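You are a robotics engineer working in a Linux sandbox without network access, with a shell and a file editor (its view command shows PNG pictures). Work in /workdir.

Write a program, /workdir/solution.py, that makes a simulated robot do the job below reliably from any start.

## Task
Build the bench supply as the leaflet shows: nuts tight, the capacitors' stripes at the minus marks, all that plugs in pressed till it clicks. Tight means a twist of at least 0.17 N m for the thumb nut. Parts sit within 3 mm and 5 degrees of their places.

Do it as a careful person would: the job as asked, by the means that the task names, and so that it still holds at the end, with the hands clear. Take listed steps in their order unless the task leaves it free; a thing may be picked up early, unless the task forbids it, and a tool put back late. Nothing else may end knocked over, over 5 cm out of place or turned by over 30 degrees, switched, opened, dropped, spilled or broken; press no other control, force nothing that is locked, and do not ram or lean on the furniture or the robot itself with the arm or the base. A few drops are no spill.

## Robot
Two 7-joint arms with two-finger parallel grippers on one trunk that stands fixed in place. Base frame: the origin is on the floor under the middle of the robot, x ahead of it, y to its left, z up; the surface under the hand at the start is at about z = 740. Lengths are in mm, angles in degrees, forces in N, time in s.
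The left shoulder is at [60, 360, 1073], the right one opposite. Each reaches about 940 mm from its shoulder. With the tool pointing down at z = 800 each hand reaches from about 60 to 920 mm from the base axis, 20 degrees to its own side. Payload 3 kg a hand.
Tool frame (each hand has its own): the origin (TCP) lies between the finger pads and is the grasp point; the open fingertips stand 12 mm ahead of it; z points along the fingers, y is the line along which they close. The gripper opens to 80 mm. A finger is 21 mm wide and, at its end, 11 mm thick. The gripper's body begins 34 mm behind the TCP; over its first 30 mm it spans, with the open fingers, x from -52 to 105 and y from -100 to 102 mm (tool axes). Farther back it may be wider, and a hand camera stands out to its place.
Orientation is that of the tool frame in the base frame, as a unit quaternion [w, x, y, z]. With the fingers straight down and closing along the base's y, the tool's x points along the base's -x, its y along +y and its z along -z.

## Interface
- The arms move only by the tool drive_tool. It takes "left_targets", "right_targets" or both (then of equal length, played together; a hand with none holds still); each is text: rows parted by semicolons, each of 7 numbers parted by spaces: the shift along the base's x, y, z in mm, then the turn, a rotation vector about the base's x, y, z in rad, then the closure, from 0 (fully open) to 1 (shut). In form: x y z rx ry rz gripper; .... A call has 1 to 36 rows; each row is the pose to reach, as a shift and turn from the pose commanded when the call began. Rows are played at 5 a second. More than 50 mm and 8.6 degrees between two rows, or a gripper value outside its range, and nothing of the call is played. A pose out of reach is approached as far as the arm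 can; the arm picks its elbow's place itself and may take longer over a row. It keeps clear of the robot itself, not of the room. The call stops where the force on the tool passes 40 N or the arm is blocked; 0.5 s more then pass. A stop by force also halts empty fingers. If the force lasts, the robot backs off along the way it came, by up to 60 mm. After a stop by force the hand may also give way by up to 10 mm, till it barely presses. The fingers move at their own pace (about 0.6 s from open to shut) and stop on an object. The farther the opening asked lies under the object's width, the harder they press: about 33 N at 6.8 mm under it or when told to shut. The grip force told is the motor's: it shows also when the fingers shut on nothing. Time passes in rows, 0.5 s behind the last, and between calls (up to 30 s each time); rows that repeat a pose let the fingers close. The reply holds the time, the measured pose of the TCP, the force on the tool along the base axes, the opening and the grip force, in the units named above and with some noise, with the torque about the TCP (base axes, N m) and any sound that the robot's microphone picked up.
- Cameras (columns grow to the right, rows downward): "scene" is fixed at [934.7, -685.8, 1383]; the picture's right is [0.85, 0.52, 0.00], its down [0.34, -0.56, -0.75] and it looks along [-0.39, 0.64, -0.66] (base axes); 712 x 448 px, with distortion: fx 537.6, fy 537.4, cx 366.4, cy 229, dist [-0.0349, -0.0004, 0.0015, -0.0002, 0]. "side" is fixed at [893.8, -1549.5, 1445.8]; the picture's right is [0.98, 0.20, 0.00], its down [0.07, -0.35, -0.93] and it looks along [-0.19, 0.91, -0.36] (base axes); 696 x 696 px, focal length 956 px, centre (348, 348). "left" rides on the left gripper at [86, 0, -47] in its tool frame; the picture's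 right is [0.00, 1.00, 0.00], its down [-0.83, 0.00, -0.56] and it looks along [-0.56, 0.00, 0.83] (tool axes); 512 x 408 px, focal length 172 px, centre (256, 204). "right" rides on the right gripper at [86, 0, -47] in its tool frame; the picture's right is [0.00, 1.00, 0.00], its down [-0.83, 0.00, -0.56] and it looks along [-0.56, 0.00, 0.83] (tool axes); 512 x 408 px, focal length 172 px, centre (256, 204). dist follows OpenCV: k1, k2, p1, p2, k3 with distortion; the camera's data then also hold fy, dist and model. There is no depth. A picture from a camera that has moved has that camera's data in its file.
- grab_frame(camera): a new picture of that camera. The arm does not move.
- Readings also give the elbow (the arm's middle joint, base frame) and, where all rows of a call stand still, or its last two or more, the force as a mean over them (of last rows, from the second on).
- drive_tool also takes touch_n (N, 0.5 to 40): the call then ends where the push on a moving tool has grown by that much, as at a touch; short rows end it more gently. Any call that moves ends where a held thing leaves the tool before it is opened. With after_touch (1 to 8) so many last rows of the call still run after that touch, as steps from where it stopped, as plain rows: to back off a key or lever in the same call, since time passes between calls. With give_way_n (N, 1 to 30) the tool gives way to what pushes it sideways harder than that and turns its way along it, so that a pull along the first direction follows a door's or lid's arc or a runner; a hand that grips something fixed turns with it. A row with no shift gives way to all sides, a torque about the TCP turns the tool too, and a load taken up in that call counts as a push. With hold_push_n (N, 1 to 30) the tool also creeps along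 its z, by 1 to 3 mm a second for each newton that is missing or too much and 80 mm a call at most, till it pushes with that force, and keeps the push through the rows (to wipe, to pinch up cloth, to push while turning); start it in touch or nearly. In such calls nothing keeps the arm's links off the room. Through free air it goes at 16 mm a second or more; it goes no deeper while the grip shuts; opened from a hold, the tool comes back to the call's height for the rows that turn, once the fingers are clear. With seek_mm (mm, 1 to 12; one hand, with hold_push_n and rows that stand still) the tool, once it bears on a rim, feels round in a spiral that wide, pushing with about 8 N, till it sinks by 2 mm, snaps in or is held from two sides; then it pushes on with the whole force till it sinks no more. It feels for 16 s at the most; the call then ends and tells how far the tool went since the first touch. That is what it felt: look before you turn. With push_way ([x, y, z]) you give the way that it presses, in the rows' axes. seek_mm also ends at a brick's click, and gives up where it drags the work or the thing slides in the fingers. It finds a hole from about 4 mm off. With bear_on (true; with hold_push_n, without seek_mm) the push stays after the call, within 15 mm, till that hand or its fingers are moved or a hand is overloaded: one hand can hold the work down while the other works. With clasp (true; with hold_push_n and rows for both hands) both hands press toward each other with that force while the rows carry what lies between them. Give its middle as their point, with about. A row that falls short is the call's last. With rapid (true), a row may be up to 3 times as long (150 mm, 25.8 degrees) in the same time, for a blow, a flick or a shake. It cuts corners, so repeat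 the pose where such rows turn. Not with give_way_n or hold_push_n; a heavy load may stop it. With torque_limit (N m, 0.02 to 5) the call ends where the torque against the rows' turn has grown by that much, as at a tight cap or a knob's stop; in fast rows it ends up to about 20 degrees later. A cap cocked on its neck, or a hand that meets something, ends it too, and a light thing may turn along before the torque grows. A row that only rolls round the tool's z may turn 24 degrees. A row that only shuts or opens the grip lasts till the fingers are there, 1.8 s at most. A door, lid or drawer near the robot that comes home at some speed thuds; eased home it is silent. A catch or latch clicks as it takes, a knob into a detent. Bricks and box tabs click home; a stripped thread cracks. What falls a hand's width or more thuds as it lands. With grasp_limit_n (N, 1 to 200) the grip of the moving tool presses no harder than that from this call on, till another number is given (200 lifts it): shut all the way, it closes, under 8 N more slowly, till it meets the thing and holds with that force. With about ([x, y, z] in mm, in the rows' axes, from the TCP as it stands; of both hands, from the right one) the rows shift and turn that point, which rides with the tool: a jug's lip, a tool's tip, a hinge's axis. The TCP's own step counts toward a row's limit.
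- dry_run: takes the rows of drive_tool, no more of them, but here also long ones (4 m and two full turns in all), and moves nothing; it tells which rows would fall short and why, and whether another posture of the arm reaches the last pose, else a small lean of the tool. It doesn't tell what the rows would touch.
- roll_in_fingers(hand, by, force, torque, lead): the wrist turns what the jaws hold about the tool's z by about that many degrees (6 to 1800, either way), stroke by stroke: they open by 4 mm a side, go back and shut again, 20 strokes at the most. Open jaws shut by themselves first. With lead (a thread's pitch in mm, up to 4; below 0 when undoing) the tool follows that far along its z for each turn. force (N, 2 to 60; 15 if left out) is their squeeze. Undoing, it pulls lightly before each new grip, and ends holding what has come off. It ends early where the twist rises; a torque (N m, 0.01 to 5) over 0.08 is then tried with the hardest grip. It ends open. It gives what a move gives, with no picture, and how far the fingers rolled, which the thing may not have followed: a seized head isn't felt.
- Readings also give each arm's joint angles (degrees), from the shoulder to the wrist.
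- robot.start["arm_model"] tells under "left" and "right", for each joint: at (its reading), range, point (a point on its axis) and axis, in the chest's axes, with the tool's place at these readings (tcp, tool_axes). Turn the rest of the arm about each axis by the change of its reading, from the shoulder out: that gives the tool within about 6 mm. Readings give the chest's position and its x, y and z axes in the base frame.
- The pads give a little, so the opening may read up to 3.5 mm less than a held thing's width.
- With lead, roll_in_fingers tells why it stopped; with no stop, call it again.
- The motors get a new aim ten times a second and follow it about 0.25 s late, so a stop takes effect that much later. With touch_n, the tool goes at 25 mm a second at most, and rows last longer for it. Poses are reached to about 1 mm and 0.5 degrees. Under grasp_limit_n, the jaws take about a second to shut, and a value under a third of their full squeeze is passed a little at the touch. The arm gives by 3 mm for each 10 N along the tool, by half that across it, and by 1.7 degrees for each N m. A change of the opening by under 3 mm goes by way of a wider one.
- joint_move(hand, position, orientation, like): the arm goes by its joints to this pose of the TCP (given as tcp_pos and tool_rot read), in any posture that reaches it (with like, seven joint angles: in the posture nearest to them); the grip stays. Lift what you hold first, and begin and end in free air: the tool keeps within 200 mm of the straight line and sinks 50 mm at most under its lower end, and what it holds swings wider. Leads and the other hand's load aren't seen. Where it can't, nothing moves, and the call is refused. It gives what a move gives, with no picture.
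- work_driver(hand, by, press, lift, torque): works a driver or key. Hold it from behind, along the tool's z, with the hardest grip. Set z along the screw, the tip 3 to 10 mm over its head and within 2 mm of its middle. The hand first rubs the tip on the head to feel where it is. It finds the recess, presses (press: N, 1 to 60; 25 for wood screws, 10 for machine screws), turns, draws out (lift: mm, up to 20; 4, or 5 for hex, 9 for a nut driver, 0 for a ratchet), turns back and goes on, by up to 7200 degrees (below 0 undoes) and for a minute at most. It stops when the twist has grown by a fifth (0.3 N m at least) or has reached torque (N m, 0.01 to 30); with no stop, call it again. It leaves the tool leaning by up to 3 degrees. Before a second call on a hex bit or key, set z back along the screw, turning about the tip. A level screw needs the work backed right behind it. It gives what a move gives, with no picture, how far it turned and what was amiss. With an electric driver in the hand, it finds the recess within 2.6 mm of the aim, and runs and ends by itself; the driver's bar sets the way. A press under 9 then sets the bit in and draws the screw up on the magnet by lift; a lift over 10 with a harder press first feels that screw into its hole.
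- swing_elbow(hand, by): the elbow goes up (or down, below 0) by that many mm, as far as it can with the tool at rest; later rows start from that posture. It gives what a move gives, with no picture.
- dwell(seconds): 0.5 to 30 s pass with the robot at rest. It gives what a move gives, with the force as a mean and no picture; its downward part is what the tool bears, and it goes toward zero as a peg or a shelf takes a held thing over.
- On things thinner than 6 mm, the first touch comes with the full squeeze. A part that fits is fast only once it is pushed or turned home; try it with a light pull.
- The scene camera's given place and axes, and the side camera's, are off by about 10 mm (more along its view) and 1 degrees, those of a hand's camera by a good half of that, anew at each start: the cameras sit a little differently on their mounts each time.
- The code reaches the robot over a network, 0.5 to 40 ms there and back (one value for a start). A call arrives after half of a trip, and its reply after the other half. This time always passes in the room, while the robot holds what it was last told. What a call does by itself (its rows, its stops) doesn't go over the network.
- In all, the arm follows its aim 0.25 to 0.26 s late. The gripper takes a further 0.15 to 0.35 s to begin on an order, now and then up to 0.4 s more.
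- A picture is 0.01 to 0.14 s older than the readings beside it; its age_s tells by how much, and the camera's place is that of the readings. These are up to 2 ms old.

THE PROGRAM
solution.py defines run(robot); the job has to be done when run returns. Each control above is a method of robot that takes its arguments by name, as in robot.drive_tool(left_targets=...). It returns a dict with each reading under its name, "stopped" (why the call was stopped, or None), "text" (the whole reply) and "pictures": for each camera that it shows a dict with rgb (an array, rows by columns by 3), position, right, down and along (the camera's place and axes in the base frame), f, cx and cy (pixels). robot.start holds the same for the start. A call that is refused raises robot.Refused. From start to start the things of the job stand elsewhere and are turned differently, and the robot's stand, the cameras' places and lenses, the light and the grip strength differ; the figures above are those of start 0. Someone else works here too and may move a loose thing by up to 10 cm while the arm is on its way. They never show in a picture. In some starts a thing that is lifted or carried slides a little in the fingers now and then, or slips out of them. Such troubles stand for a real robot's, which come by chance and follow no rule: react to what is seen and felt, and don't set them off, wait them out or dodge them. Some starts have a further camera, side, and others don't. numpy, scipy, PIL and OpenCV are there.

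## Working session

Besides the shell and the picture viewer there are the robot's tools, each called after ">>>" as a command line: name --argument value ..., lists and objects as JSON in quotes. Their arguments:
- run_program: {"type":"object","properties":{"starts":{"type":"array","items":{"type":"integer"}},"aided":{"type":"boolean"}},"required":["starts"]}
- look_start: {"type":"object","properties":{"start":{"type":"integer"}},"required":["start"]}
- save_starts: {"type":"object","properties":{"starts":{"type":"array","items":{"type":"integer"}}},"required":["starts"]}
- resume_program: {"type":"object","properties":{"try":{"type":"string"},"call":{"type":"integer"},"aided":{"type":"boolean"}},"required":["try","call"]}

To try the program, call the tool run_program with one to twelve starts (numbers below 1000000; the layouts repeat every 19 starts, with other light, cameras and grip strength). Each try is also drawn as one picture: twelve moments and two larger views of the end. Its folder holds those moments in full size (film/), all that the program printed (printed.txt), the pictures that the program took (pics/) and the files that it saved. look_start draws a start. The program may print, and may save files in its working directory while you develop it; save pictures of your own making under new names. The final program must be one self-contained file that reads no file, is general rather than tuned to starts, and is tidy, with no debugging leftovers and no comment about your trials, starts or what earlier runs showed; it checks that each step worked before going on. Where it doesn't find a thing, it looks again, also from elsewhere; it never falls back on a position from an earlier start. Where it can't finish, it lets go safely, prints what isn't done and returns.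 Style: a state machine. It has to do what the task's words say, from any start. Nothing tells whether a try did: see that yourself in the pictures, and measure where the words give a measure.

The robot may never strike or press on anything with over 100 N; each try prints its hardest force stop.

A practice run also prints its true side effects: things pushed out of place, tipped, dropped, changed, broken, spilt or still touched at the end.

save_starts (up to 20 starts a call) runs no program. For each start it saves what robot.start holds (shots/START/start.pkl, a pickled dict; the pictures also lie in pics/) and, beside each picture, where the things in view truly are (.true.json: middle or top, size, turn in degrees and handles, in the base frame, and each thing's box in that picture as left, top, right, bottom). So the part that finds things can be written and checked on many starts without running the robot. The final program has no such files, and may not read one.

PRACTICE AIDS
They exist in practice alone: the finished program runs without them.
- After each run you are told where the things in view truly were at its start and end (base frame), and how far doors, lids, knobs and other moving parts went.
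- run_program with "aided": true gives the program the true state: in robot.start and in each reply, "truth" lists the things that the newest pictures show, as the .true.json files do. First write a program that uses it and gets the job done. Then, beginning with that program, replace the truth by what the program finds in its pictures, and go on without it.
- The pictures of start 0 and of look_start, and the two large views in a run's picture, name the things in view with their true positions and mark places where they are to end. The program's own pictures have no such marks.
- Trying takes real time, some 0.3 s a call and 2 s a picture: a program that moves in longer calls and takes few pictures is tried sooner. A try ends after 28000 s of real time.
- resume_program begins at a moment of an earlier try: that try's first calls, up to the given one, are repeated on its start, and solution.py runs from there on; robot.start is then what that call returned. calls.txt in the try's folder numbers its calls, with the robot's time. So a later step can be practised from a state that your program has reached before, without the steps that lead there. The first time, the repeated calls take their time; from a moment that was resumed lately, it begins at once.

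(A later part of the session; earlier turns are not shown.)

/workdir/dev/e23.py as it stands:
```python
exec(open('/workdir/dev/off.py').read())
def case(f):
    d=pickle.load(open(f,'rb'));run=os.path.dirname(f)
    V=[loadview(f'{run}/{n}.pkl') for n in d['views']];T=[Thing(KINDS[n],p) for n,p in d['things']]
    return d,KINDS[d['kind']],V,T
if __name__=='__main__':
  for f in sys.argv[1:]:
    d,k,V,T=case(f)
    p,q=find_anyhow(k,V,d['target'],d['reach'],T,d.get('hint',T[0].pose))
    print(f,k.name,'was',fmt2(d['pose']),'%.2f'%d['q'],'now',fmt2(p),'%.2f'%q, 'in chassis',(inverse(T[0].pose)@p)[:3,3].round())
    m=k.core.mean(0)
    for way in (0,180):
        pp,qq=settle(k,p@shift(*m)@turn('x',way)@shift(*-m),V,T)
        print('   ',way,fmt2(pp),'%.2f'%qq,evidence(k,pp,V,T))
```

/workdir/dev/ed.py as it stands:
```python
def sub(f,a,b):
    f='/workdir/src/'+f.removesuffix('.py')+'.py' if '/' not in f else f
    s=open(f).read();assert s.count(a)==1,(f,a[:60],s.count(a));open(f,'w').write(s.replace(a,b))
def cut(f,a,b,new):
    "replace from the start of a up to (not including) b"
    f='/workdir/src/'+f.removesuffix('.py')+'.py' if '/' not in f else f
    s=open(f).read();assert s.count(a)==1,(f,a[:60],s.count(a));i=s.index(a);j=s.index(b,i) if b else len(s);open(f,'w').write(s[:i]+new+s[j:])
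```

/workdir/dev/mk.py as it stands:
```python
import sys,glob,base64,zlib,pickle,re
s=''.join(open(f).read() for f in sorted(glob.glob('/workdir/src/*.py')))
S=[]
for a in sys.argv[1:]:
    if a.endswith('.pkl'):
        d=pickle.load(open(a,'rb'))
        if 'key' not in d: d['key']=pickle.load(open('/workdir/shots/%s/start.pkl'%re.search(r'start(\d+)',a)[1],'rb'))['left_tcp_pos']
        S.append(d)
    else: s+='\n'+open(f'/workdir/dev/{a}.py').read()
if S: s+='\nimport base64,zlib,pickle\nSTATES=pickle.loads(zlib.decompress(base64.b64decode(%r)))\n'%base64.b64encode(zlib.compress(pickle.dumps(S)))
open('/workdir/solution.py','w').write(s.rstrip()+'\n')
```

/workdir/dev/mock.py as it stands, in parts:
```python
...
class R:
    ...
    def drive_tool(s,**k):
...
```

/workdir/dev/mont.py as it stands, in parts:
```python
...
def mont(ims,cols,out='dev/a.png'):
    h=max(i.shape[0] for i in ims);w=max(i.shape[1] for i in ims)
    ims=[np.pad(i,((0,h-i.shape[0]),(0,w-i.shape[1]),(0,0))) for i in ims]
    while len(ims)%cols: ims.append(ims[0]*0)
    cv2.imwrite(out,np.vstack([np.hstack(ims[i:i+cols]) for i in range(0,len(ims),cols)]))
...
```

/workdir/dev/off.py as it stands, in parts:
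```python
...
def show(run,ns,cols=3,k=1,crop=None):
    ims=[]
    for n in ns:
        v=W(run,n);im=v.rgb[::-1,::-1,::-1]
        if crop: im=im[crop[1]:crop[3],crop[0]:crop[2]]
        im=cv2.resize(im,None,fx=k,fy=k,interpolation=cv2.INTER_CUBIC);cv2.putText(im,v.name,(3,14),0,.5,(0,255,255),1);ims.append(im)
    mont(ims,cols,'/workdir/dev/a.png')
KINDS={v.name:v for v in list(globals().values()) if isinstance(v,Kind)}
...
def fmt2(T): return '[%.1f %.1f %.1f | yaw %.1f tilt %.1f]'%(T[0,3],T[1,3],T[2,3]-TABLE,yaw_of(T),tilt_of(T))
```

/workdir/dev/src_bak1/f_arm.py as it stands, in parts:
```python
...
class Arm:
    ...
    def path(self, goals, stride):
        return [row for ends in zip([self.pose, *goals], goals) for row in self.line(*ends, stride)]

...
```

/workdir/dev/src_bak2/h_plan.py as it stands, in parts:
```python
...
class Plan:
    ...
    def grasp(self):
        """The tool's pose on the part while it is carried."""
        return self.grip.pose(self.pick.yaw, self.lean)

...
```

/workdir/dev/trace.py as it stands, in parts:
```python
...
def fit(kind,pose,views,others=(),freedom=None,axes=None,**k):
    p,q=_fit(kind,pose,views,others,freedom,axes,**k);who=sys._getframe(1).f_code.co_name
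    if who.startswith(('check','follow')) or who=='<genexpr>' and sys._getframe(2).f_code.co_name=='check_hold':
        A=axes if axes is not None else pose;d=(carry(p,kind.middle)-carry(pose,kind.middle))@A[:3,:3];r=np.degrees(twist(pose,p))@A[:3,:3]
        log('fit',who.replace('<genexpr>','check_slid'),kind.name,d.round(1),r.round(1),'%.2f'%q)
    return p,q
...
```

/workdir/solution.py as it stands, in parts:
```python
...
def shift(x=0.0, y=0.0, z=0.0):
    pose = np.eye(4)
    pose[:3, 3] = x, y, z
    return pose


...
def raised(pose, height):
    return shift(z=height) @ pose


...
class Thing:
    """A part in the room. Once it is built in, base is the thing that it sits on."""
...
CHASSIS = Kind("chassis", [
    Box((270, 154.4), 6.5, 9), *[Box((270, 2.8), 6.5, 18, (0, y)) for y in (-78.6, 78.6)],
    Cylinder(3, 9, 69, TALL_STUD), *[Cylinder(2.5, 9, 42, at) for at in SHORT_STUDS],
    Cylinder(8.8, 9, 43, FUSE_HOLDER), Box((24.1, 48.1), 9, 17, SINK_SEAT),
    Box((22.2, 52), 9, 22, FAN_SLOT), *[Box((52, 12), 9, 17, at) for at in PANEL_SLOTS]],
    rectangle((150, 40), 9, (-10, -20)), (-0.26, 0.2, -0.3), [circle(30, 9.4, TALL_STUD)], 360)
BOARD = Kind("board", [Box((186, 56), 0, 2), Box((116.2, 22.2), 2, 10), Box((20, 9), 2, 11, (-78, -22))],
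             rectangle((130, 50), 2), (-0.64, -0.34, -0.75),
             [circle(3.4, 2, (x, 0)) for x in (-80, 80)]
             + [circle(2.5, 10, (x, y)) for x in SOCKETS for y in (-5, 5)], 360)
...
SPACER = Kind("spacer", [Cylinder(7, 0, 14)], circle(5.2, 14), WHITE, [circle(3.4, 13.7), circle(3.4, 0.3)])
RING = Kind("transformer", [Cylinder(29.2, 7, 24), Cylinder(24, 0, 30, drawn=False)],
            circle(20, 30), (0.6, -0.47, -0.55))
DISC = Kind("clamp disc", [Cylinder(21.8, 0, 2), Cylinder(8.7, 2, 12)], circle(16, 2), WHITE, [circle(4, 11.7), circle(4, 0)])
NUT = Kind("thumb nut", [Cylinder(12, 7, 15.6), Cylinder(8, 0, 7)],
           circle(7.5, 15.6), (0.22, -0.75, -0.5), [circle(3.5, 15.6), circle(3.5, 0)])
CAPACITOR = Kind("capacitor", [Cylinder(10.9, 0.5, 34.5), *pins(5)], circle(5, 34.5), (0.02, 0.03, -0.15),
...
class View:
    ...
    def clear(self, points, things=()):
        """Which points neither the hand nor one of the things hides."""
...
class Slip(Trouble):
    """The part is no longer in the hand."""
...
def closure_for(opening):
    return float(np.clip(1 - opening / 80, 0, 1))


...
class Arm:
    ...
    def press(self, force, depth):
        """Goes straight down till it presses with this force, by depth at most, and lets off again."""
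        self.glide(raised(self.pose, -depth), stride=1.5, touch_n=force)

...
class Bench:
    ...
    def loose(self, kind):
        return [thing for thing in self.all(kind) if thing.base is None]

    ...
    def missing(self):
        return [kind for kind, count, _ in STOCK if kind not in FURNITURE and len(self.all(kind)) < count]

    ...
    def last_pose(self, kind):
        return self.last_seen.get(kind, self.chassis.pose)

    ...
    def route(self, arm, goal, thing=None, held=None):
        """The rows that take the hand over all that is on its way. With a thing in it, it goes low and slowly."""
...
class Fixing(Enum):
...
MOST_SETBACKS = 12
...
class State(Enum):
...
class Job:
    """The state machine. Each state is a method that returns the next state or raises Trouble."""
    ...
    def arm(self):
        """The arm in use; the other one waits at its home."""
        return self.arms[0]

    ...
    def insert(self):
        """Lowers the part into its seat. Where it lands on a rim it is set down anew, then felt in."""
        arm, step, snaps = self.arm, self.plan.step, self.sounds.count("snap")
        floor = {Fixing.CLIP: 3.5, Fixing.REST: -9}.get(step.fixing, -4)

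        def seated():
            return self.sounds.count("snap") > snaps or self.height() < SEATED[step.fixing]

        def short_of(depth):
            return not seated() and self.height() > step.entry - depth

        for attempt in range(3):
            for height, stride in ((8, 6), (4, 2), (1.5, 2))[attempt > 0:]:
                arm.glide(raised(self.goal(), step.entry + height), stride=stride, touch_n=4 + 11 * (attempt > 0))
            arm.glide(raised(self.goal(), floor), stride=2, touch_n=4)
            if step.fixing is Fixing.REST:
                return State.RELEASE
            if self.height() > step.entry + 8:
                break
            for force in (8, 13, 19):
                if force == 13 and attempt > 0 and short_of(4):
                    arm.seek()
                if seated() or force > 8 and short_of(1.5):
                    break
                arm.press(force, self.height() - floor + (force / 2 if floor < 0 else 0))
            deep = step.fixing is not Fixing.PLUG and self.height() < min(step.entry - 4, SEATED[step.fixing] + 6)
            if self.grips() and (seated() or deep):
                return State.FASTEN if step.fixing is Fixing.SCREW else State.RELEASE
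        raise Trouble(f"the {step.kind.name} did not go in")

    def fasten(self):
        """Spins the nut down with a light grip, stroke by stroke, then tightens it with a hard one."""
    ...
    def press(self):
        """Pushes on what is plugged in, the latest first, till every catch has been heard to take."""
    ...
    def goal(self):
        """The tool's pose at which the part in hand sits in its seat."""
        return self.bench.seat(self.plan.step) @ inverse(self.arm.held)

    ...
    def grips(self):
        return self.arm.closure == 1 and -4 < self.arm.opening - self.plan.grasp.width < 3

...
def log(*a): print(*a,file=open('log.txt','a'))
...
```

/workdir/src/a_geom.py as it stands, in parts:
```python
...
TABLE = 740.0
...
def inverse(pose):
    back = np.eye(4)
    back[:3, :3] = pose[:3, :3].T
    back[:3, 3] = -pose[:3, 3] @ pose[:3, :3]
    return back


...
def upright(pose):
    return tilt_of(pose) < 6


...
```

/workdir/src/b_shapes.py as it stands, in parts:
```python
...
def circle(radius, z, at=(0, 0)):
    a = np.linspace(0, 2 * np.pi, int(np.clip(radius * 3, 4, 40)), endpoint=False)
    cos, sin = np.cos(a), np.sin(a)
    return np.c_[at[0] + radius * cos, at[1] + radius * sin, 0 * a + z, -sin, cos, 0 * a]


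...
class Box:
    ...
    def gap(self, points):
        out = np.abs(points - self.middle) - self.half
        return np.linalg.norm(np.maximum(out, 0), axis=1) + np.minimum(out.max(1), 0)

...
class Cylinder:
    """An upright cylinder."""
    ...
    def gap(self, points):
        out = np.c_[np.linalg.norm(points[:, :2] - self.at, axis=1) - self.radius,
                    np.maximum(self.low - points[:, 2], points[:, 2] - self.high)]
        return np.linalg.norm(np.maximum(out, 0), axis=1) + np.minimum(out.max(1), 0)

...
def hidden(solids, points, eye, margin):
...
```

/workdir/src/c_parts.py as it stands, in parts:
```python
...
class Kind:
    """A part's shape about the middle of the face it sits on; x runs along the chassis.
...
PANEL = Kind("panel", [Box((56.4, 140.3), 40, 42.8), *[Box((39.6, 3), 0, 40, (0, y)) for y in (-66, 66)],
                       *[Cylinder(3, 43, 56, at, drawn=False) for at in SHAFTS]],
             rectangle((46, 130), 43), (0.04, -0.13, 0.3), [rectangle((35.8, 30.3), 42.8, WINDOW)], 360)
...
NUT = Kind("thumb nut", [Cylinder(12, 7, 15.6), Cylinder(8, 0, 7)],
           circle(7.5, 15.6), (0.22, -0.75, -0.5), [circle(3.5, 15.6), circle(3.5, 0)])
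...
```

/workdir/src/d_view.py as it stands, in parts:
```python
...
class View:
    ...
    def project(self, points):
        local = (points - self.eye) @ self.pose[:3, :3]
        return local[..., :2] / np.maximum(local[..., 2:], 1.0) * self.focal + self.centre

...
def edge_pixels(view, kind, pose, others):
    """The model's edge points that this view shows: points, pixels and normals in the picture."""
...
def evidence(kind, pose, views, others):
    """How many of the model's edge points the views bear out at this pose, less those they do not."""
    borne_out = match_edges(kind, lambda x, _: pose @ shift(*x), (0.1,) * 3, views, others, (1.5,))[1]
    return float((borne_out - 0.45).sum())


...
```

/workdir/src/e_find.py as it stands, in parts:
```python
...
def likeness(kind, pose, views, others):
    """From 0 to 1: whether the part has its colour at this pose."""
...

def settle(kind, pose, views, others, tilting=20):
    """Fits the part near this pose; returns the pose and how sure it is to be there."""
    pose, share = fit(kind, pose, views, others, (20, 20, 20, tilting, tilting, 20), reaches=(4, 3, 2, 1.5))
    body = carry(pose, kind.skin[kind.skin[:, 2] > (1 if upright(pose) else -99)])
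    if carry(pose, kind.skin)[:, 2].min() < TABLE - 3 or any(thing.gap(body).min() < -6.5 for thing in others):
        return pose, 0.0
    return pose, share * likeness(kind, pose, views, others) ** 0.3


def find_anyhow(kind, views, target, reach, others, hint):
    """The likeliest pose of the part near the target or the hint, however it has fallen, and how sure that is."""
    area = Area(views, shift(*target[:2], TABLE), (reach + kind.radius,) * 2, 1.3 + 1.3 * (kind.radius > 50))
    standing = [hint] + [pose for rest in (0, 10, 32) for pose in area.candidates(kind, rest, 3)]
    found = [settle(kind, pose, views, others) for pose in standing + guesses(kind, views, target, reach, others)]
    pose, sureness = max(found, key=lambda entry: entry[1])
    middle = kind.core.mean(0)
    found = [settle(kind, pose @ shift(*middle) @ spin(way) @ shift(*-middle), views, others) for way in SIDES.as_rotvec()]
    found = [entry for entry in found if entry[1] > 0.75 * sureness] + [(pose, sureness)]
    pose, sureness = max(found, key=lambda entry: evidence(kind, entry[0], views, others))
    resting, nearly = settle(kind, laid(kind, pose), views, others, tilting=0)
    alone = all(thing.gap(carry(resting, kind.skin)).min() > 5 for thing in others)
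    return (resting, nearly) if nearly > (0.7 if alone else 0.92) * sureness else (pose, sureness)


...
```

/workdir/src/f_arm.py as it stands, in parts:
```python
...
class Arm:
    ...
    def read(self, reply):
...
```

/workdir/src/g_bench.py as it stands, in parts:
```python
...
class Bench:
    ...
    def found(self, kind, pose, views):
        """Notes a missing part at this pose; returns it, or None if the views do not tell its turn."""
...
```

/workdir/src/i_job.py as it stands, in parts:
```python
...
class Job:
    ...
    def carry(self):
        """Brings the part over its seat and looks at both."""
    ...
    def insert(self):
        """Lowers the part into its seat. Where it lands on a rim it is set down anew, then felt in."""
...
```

```bash
cd /workdir && cp -r src dev/src_bak8 && cat dev/ed.py && python3 - <<'E'
import sys;sys.path.insert(0,'dev')
from ed import *
cut('src/e_find.py','def settle(','def find_anyhow(','''def could_rest(kind, pose, others):
    """Whether something bears the part at this pose, and the body of nothing else passes through it."""
    skin, half = carry(pose, kind.skin), np.ptp(kind.skin, axis=0) / 2
    inner = carry(pose, kind.middle + (kind.skin[kind.skin[:, 2] > -0.1] - kind.middle) * (1 - 3 / half))
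    for thing in others:
        points = carry(inverse(thing.pose), inner)
        if thing.kind is not PANEL and hidden(thing.kind.solids[:1], points, points.mean(0), 0).any():
            return False
    return min([skin[:, 2].min() - TABLE] + [thing.gap(skin).min() for thing in others]) < 3


def settle(kind, pose, views, others, tilting=20):
    """Fits the part near this pose; returns the pose and how sure it is to be there."""
    pose, share = fit(kind, pose, views, others, (20, 20, 20, tilting, tilting, 20), reaches=(4, 3, 2, 1.5))
    body = carry(pose, kind.skin[kind.skin[:, 2] > (1 if upright(pose) else -99)])
    if carry(pose, kind.skin)[:, 2].min() < TABLE - 3 or any(thing.gap(body).min() < -6.5 for thing in others):
        return pose, 0.0
    return pose, share * likeness(kind, pose, views, others) ** 0.3 * (1 if could_rest(kind, pose, others) else 0.65)


''')
sub('src/e_find.py','''    found = [entry for entry in found if entry[1] > 0.75 * sureness] + [(pose, sureness)]
    pose, sureness = max(found, key=lambda entry: evidence(kind, entry[0], views, others))
''','''    found.append((pose, sureness))
    least = 0.8 * max(entry[1] for entry in found)
    pose, sureness = max((entry for entry in found if entry[1] >= least),
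                         key=lambda entry: evidence(kind, entry[0], views, others))
''')
E
grep -n "def settle" -B3 -A12 src/e_find.py | head -40; python3 dev/e23.py runs/028_start34/any_w037.pkl runs/028_start34/any_w041.pkl runs/028_start34/any_w049.pkl
```

```text
def sub(f,a,b):
    f='/workdir/src/'+f.removesuffix('.py')+'.py' if '/' not in f else f
    s=open(f).read();assert s.count(a)==1,(f,a[:60],s.count(a));open(f,'w').write(s.replace(a,b))
def cut(f,a,b,new):
    "replace from the start of a up to (not including) b"
    f='/workdir/src/'+f.removesuffix('.py')+'.py' if '/' not in f else f
    s=open(f).read();assert s.count(a)==1,(f,a[:60],s.count(a));i=s.index(a);j=s.index(b,i) if b else len(s);open(f,'w').write(s[:i]+new+s[j:])
204-    return min([skin[:, 2].min() - TABLE] + [thing.gap(skin).min() for thing in others]) < 3
205-
206-
207:def settle(kind, pose, views, others, tilting=20):
208-    """Fits the part near this pose; returns the pose and how sure it is to be there."""
209-    pose, share = fit(kind, pose, views, others, (20, 20, 20, tilting, tilting, 20), reaches=(4, 3, 2, 1.5))
210-    body = carry(pose, kind.skin[kind.skin[:, 2] > (1 if upright(pose) else -99)])
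211-    if carry(pose, kind.skin)[:, 2].min() < TABLE - 3 or any(thing.gap(body).min() < -6.5 for thing in others):
212-        return pose, 0.0
213-    return pose, share * likeness(kind, pose, views, others) ** 0.3 * (1 if could_rest(kind, pose, others) else 0.65)
214-
215-
216-def find_anyhow(kind, views, target, reach, others, hint):
217-    """The likeliest pose of the part near the target or the hint, however it has fallen, and how sure that is."""
218-    area = Area(views, shift(*target[:2], TABLE), (reach + kind.radius,) * 2, 1.3 + 1.3 * (kind.radius > 50))
219-    standing = [hint] + [pose for rest in (0, 10, 32) for pose in area.candidates(kind, rest, 3)]
runs/028_start34/any_w037.pkl thumb nut was [535.3 24.5 2.8 | yaw -69.2 tilt 0.0] 0.53 now [535.3 24.5 25.4 | yaw -45.0 tilt 180.0] 0.53 in chassis [-117.    1.   25.]
    0 [535.8 24.0 25.6 | yaw 99.4 tilt 176.9] 0.52 17.300000000000008
    180 [536.0 24.7 2.8 | yaw -17.2 tilt 4.4] 0.33 28.85000000000001
runs/028_start34/any_w041.pkl thumb nut was [535.4 24.6 3.3 | yaw -82.7 tilt 0.0] 0.63 now [535.4 24.6 26.2 | yaw 180.0 tilt 180.0] 0.57 in chassis [-117.    1.   26.]
    0 [535.0 24.8 26.0 | yaw 172.5 tilt 177.8] 0.57 50.75
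    180 [535.7 24.3 3.1 | yaw -53.1 tilt 2.7] 0.40 58.0
runs/028_start34/any_w049.pkl thumb nut was [583.4 -11.7 13.9 | yaw -130.0 tilt 53.3] 0.63 now [583.4 -11.7 13.9 | yaw -130.0 tilt 53.3] 0.63 in chassis [-59.  16.  14.]
    0 [583.4 -11.7 13.9 | yaw -130.1 tilt 53.2] 0.63 57.45
    180 [599.5 -3.5 27.1 | yaw 3.7 tilt 125.4] 0.46 0.800000000000006
```

```bash
cd /workdir && cat > dev/e24.py <<'E'
exec(open('/workdir/dev/e23.py').read().split("if __name__")[0])
ims=[]
for f in sys.argv[1:]:
    d,k,V,T=case(f)
    p=d['pose'] if os.environ.get('OLD') else find_anyhow(k,V,d['target'],d['reach'],T,d.get('hint',T[0].pose))[0]
    for v in V:
        c=v.project(carry(p,k.middle));r=int(k.span*v.focal/np.linalg.norm(v.eye-carry(p,k.middle))*1.7)+4
        s=300/(2*r);M=np.array([[s,0,150-s*c[0]],[0,s,150-s*c[1]]]);im=cv2.warpAffine(v.rgb[...,::-1],M,(300,300),flags=cv2.INTER_CUBIC)
        for a in edge_pixels(v,k,p,T)[1]: cv2.circle(im,tuple((M@np.r_[a[:2],1]).round().astype(int).tolist()),1,(255,0,255),-1)
        im=im[::-1,::-1].copy();cv2.putText(im,v.name,(3,14),0,.5,(0,255,255),1);ims.append(im)
mont(ims,4,'/workdir/dev/a.png')
E
python3 dev/e24.py runs/028_start34/any_w041.pkl runs/028_start34/any_w049.pkl $(ls runs/028_start33/any* | tail -1)
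```

```text
(no output)
```

View /workdir/dev/a.png

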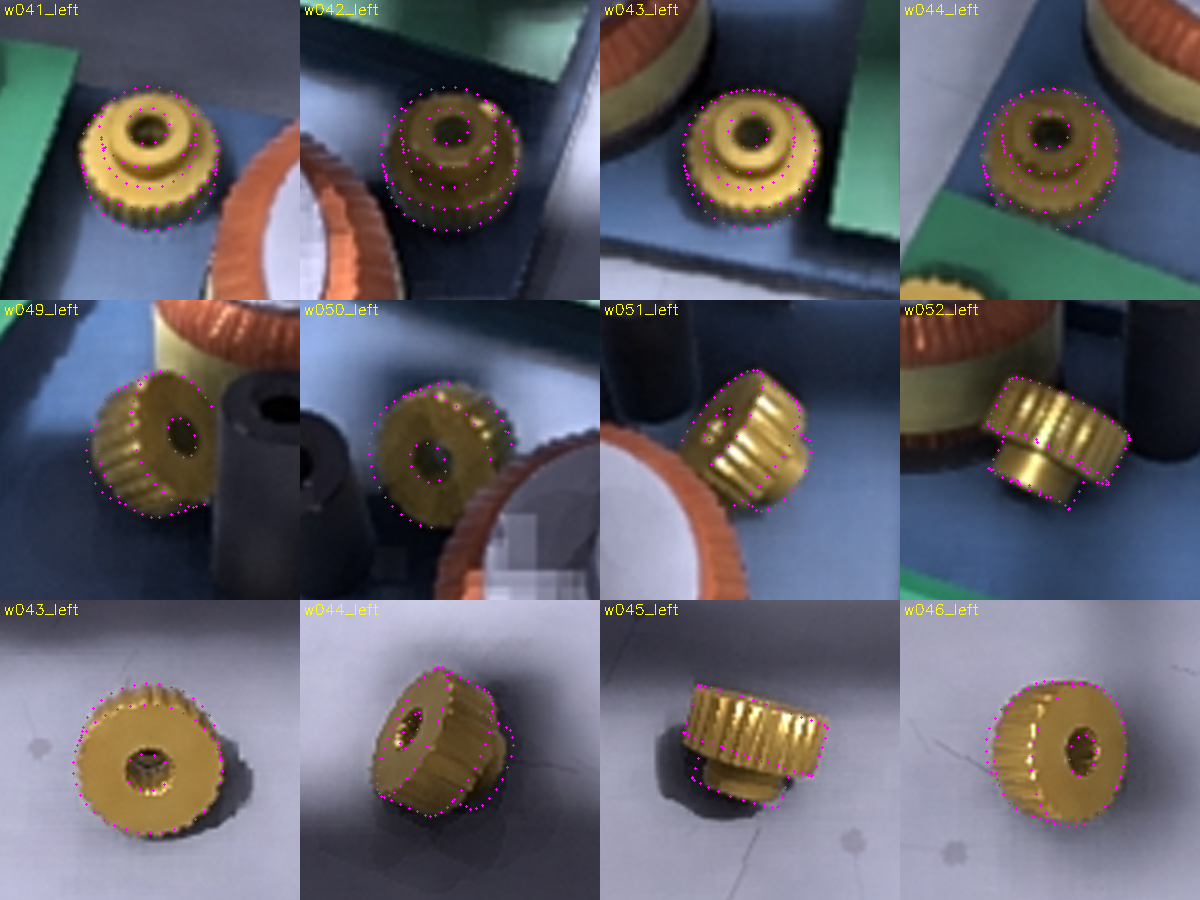

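```bash
cd /workdir && cat > dev/e25.py <<'E'
exec(open('/workdir/dev/e23.py').read().split("if __name__")[0])
files=['runs/028_start34/any_w041.pkl','runs/028_start34/any_w049.pkl','runs/028_start34/any_w053.pkl']+sorted(glob.glob('runs/028_start33/any*'))+sorted(glob.glob('runs/028_start41/any*'))+sorted(glob.glob('runs/026_start23/any*'))
C=[]
for f in files:
    d,k,V,T=case(f)
    p,q=find_anyhow(k,V,d['target'],d['reach'],T,d.get('hint',T[0].pose));print(f,fmt2(p),q)
    if q>.5: C.append((p,V,T))
def mk(x):
    R,r,lo,hi,h,z0=x
    return Kind("thumb nut", [Cylinder(R, lo, hi), Cylinder(r, z0, lo)],circle(7.5, hi), NUT.colour, [circle(h, hi), circle(h, z0)])
def score(x):
    k=mk(x);s=0
    for p,V,T in C:
        pp,q=fit(k,p,V,T,(20,)*5+(0,),reaches=(2,1.5));s+=q
    return s/len(C)
x=np.array([12,8,7,15.6,3.5,0.]);best=score(x);print(x,best)
for it in range(2):
  for i in (1,4,0,2,5):
    res=[]
    for d in(-1,-.6,-.3,0,.3,.6,1):
        y=x.copy();y[i]+=d;res.append((score(y),d))
    print(i,['%.2f'%r[0] for r in res]);x[i]+=max(res)[1]
  print(x)
E
python3 dev/e25.py
```

```text
runs/028_start34/any_w041.pkl [535.4 24.6 26.2 | yaw 180.0 tilt 180.0] 0.5720720720720721
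runs/028_start34/any_w049.pkl [583.4 -11.7 13.9 | yaw -130.0 tilt 53.3] 0.6321070234113713
runs/028_start34/any_w053.pkl [583.0 -11.0 14.3 | yaw 167.3 tilt 52.2] 0.7084745762711865
runs/028_start33/any_w039.pkl [442.5 123.4 6.3 | yaw -48.3 tilt 59.9] 0.6443514644351465
runs/028_start33/any_w043.pkl [442.2 123.6 6.1 | yaw -169.1 tilt 59.9] 0.6095238095238096
runs/028_start41/any_w035.pkl [450.7 65.2 -0.6 | yaw 134.3 tilt 0.0] 0.6412917027265281
runs/028_start41/any_w039.pkl [450.9 64.6 -0.3 | yaw -106.6 tilt 0.0] 0.7918493988711286
runs/026_start23/any_w035.pkl [377.7 54.2 -0.4 | yaw -157.7 tilt 0.0] 0.6443052950180813
runs/026_start23/any_w039.pkl [377.8 54.1 -0.4 | yaw -122.4 tilt 0.0] 0.8129107289817967
[12.   8.   7.  15.6  3.5  0. ] 0.7024917898327451
1 ['0.74', '0.73', '0.72', '0.70', '0.70', '0.70', '0.69']
4 ['0.72', '0.72', '0.74', '0.74', '0.74', '0.73', '0.70']
0 ['0.54', '0.65', '0.74', '0.74', '0.63', '0.56', '0.47']
2 ['0.72', '0.73', '0.74', '0.74', '0.73', '0.72', '0.70']
5 ['0.72', '0.73', '0.74', '0.74', '0.74', '0.74', '0.74']
[12.   7.   7.  15.6  3.2  0.3]
1 ['0.74', '0.74', '0.74', '0.74', '0.73', '0.72', '0.71']
4 ['0.72', '0.72', '0.72', '0.74', '0.75', '0.74', '0.72']
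0 ['0.55', '0.67', '0.76', '0.75', '0.64', '0.56', '0.47']
2 ['0.79', '0.77', '0.77', '0.76', '0.73', '0.72', '0.70']
5 ['0.77', '0.78', '0.79', '0.79', '0.78', '0.78', '0.78']
[11.7  7.   6.  15.6  3.5  0. ]
```

```bash
cd /workdir && sed -i 's/x=np.array(\[12,8,7,15.6,3.5,0.\])/x=np.array([11.85,6.8,6,15.6,3.4,0.])/; s/for i in (1,4,0,2,5)/for i in (2,1,3,4)/; s/for it in range(2)/for it in range(1)/' dev/e25.py && python3 dev/e25.py | tail -6
```

```text
[11.85  6.8   6.   15.6   3.4   0.  ] 0.7697914170204041
2 ['0.71', '0.74', '0.76', '0.77', '0.77', '0.77', '0.77']
1 ['0.75', '0.76', '0.77', '0.77', '0.77', '0.75', '0.74']
3 ['0.77', '0.78', '0.78', '0.77', '0.75', '0.74', '0.69']
4 ['0.75', '0.76', '0.77', '0.78', '0.77', '0.76', '0.73']
[11.85  6.8   6.   15.    3.4   0.  ]
```

```bash
cd /workdir && python3 - <<'E'
import sys;sys.path.insert(0,'dev')
from ed import *
sub('c_parts','''NUT = Kind("thumb nut", [Cylinder(12, 7, 15.6), Cylinder(8, 0, 7)],
           circle(7.5, 15.6), (0.22, -0.75, -0.5), [circle(3.5, 15.6), circle(3.5, 0)])''','''NUT = Kind("thumb nut", [Cylinder(11.9, 6.2, 15.6), Cylinder(7, 0, 6.2)],
           circle(7.5, 15.6), (0.22, -0.75, -0.5), [circle(3.4, 15.6), circle(3.4, 0)])''')
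sub('i_job','''            if self.grips() and (seated() or deep):
                return State.FASTEN if step.fixing is Fixing.SCREW else State.RELEASE
''','''            if self.grips() and (seated() or deep):
                if step.base is BOARD:
                    arm.press(16, 12)  # A socket may click before the part is fully home.
                return State.FASTEN if step.fixing is Fixing.SCREW else State.RELEASE
''')
E
cat > dev/x40.py <<'E'
# practice only: lets parts fall in mid-carry to exercise the recovery; nuts are not tightened
CAP=globals().get('CAP2',4200)
DROP_P=globals().get('DROP_P',{RING:.0,BOARD:.0,PANEL:.5,SPACER:.5,DISC:.7})
_st=dict(n=None,t0=0,dropped=False,noway=0,gone=[],rng=None)
_carry=Job.carry;_choose=Job.choose;_finish=Job.finish
def carry2(j):
    s=_st;step=j.plan.step;arm=j.arm
    if s['rng'] is None: s['rng']=np.random.default_rng(int(abs(j.robot.start['left_tcp_pos'][0]*10)+j.arms[0].mount[0,3]*1000+50000))
    rng=s['rng']
    if s['n']!=len(j.todo): s.update(n=len(j.todo),dropped=rng.random()>DROP_P.get(step.kind,1),noway=0,t0=j.robot.t,did=False)
    if not s['dropped']:
        s['dropped']=s['did']=True;s['t0']=j.robot.t
        rows=j.bench.route(arm,raised(j.goal(),step.entry+20),j.plan.thing,arm.held)
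        k=int(min(rng.integers(2,11),len(rows)-2));rows=rows[:k+4]
        kw=arm.rows(rows);key=next(iter(kw));R=kw[key].split('; ')
        R=R[:k]+[' '.join(r.split()[:6]+['%.3f'%closure_for(j.plan.grasp.width+14)]) for r in R[k:]]
        arm.read(j.robot.drive_tool(**{key:'; '.join(R)}));arm.closure=closure_for(j.plan.grasp.width+14)
        log('!! DROP',step.kind.name,'row',k,'at',(arm.pose@arm.held)[:3,3].round())
        raise Slip('test drop')
    return _carry(j)
def skip(j,why):
    s=_st;step=j.todo[0];log('!! FAIL',step.kind.name,why,'%.0f s'%(j.robot.t-s['t0']))
    if step.kind in(SPACER,BOARD,PANEL,RING): return _finish(j)
    j.todo.pop(0);b=j.bench
    if not b.missing():
        t=j.located if j.located in b.things else b.loose(step.kind)[0];t.base=Thing(CHASSIS,np.eye(4))
    else: b.things.append(Thing(step.kind,b.last_pose(step.kind) if why!='lost' else shift(-500,0,0),Thing(CHASSIS,np.eye(4))))
    j.located,j.blocked,j.setbacks=None,[],0;j.sounds.clear();s.update(n=None,t0=j.robot.t,noway=0)
    return State.CHOOSE
def choose2(j):
    s=_st
    if j.todo and s['n']==len(j.todo) and s.get('did'):
        if j.robot.t-s['t0']>520: return skip(j,'time')
        if s['noway']>=NOWAY: return skip(j,'noway')
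        if j.setbacks>MOST_SETBACKS: return skip(j,'setbacks')
    try: return _choose(j)
    except Trouble as e:
        s['noway']+='no way' in str(e);raise
NOWAY=globals().get('NOWAY',1)
_locate=Job.locate
def locate2(j):
    r=_locate(j)
    return skip(j,'lost') if r is State.FINISH else r
_tick=Job.tick_off
def tick2(j,t):
    if _st.get('did') and _st['n']==len(j.todo): log('!! OK',t.kind.name,'%.0f s'%(j.robot.t-_st['t0']),'setbacks',j.setbacks)
    return _tick(j,t)
def fasten2(j):
    j.arm.held=None;return State.RELEASE
Job.carry=carry2;Job.choose=choose2;Job.locate=locate2;Job.tick_off=tick2;Job.fasten=fasten2
PLACES=4
import builtins
def print(*a,**k):
    if 'file' in k: builtins.print(*a,**k)
E
python3 dev/mk.py hook trace x40 && python3 -c "
import ast;ast.parse(open('/workdir/solution.py').read())"
```

```text
(no output)
```

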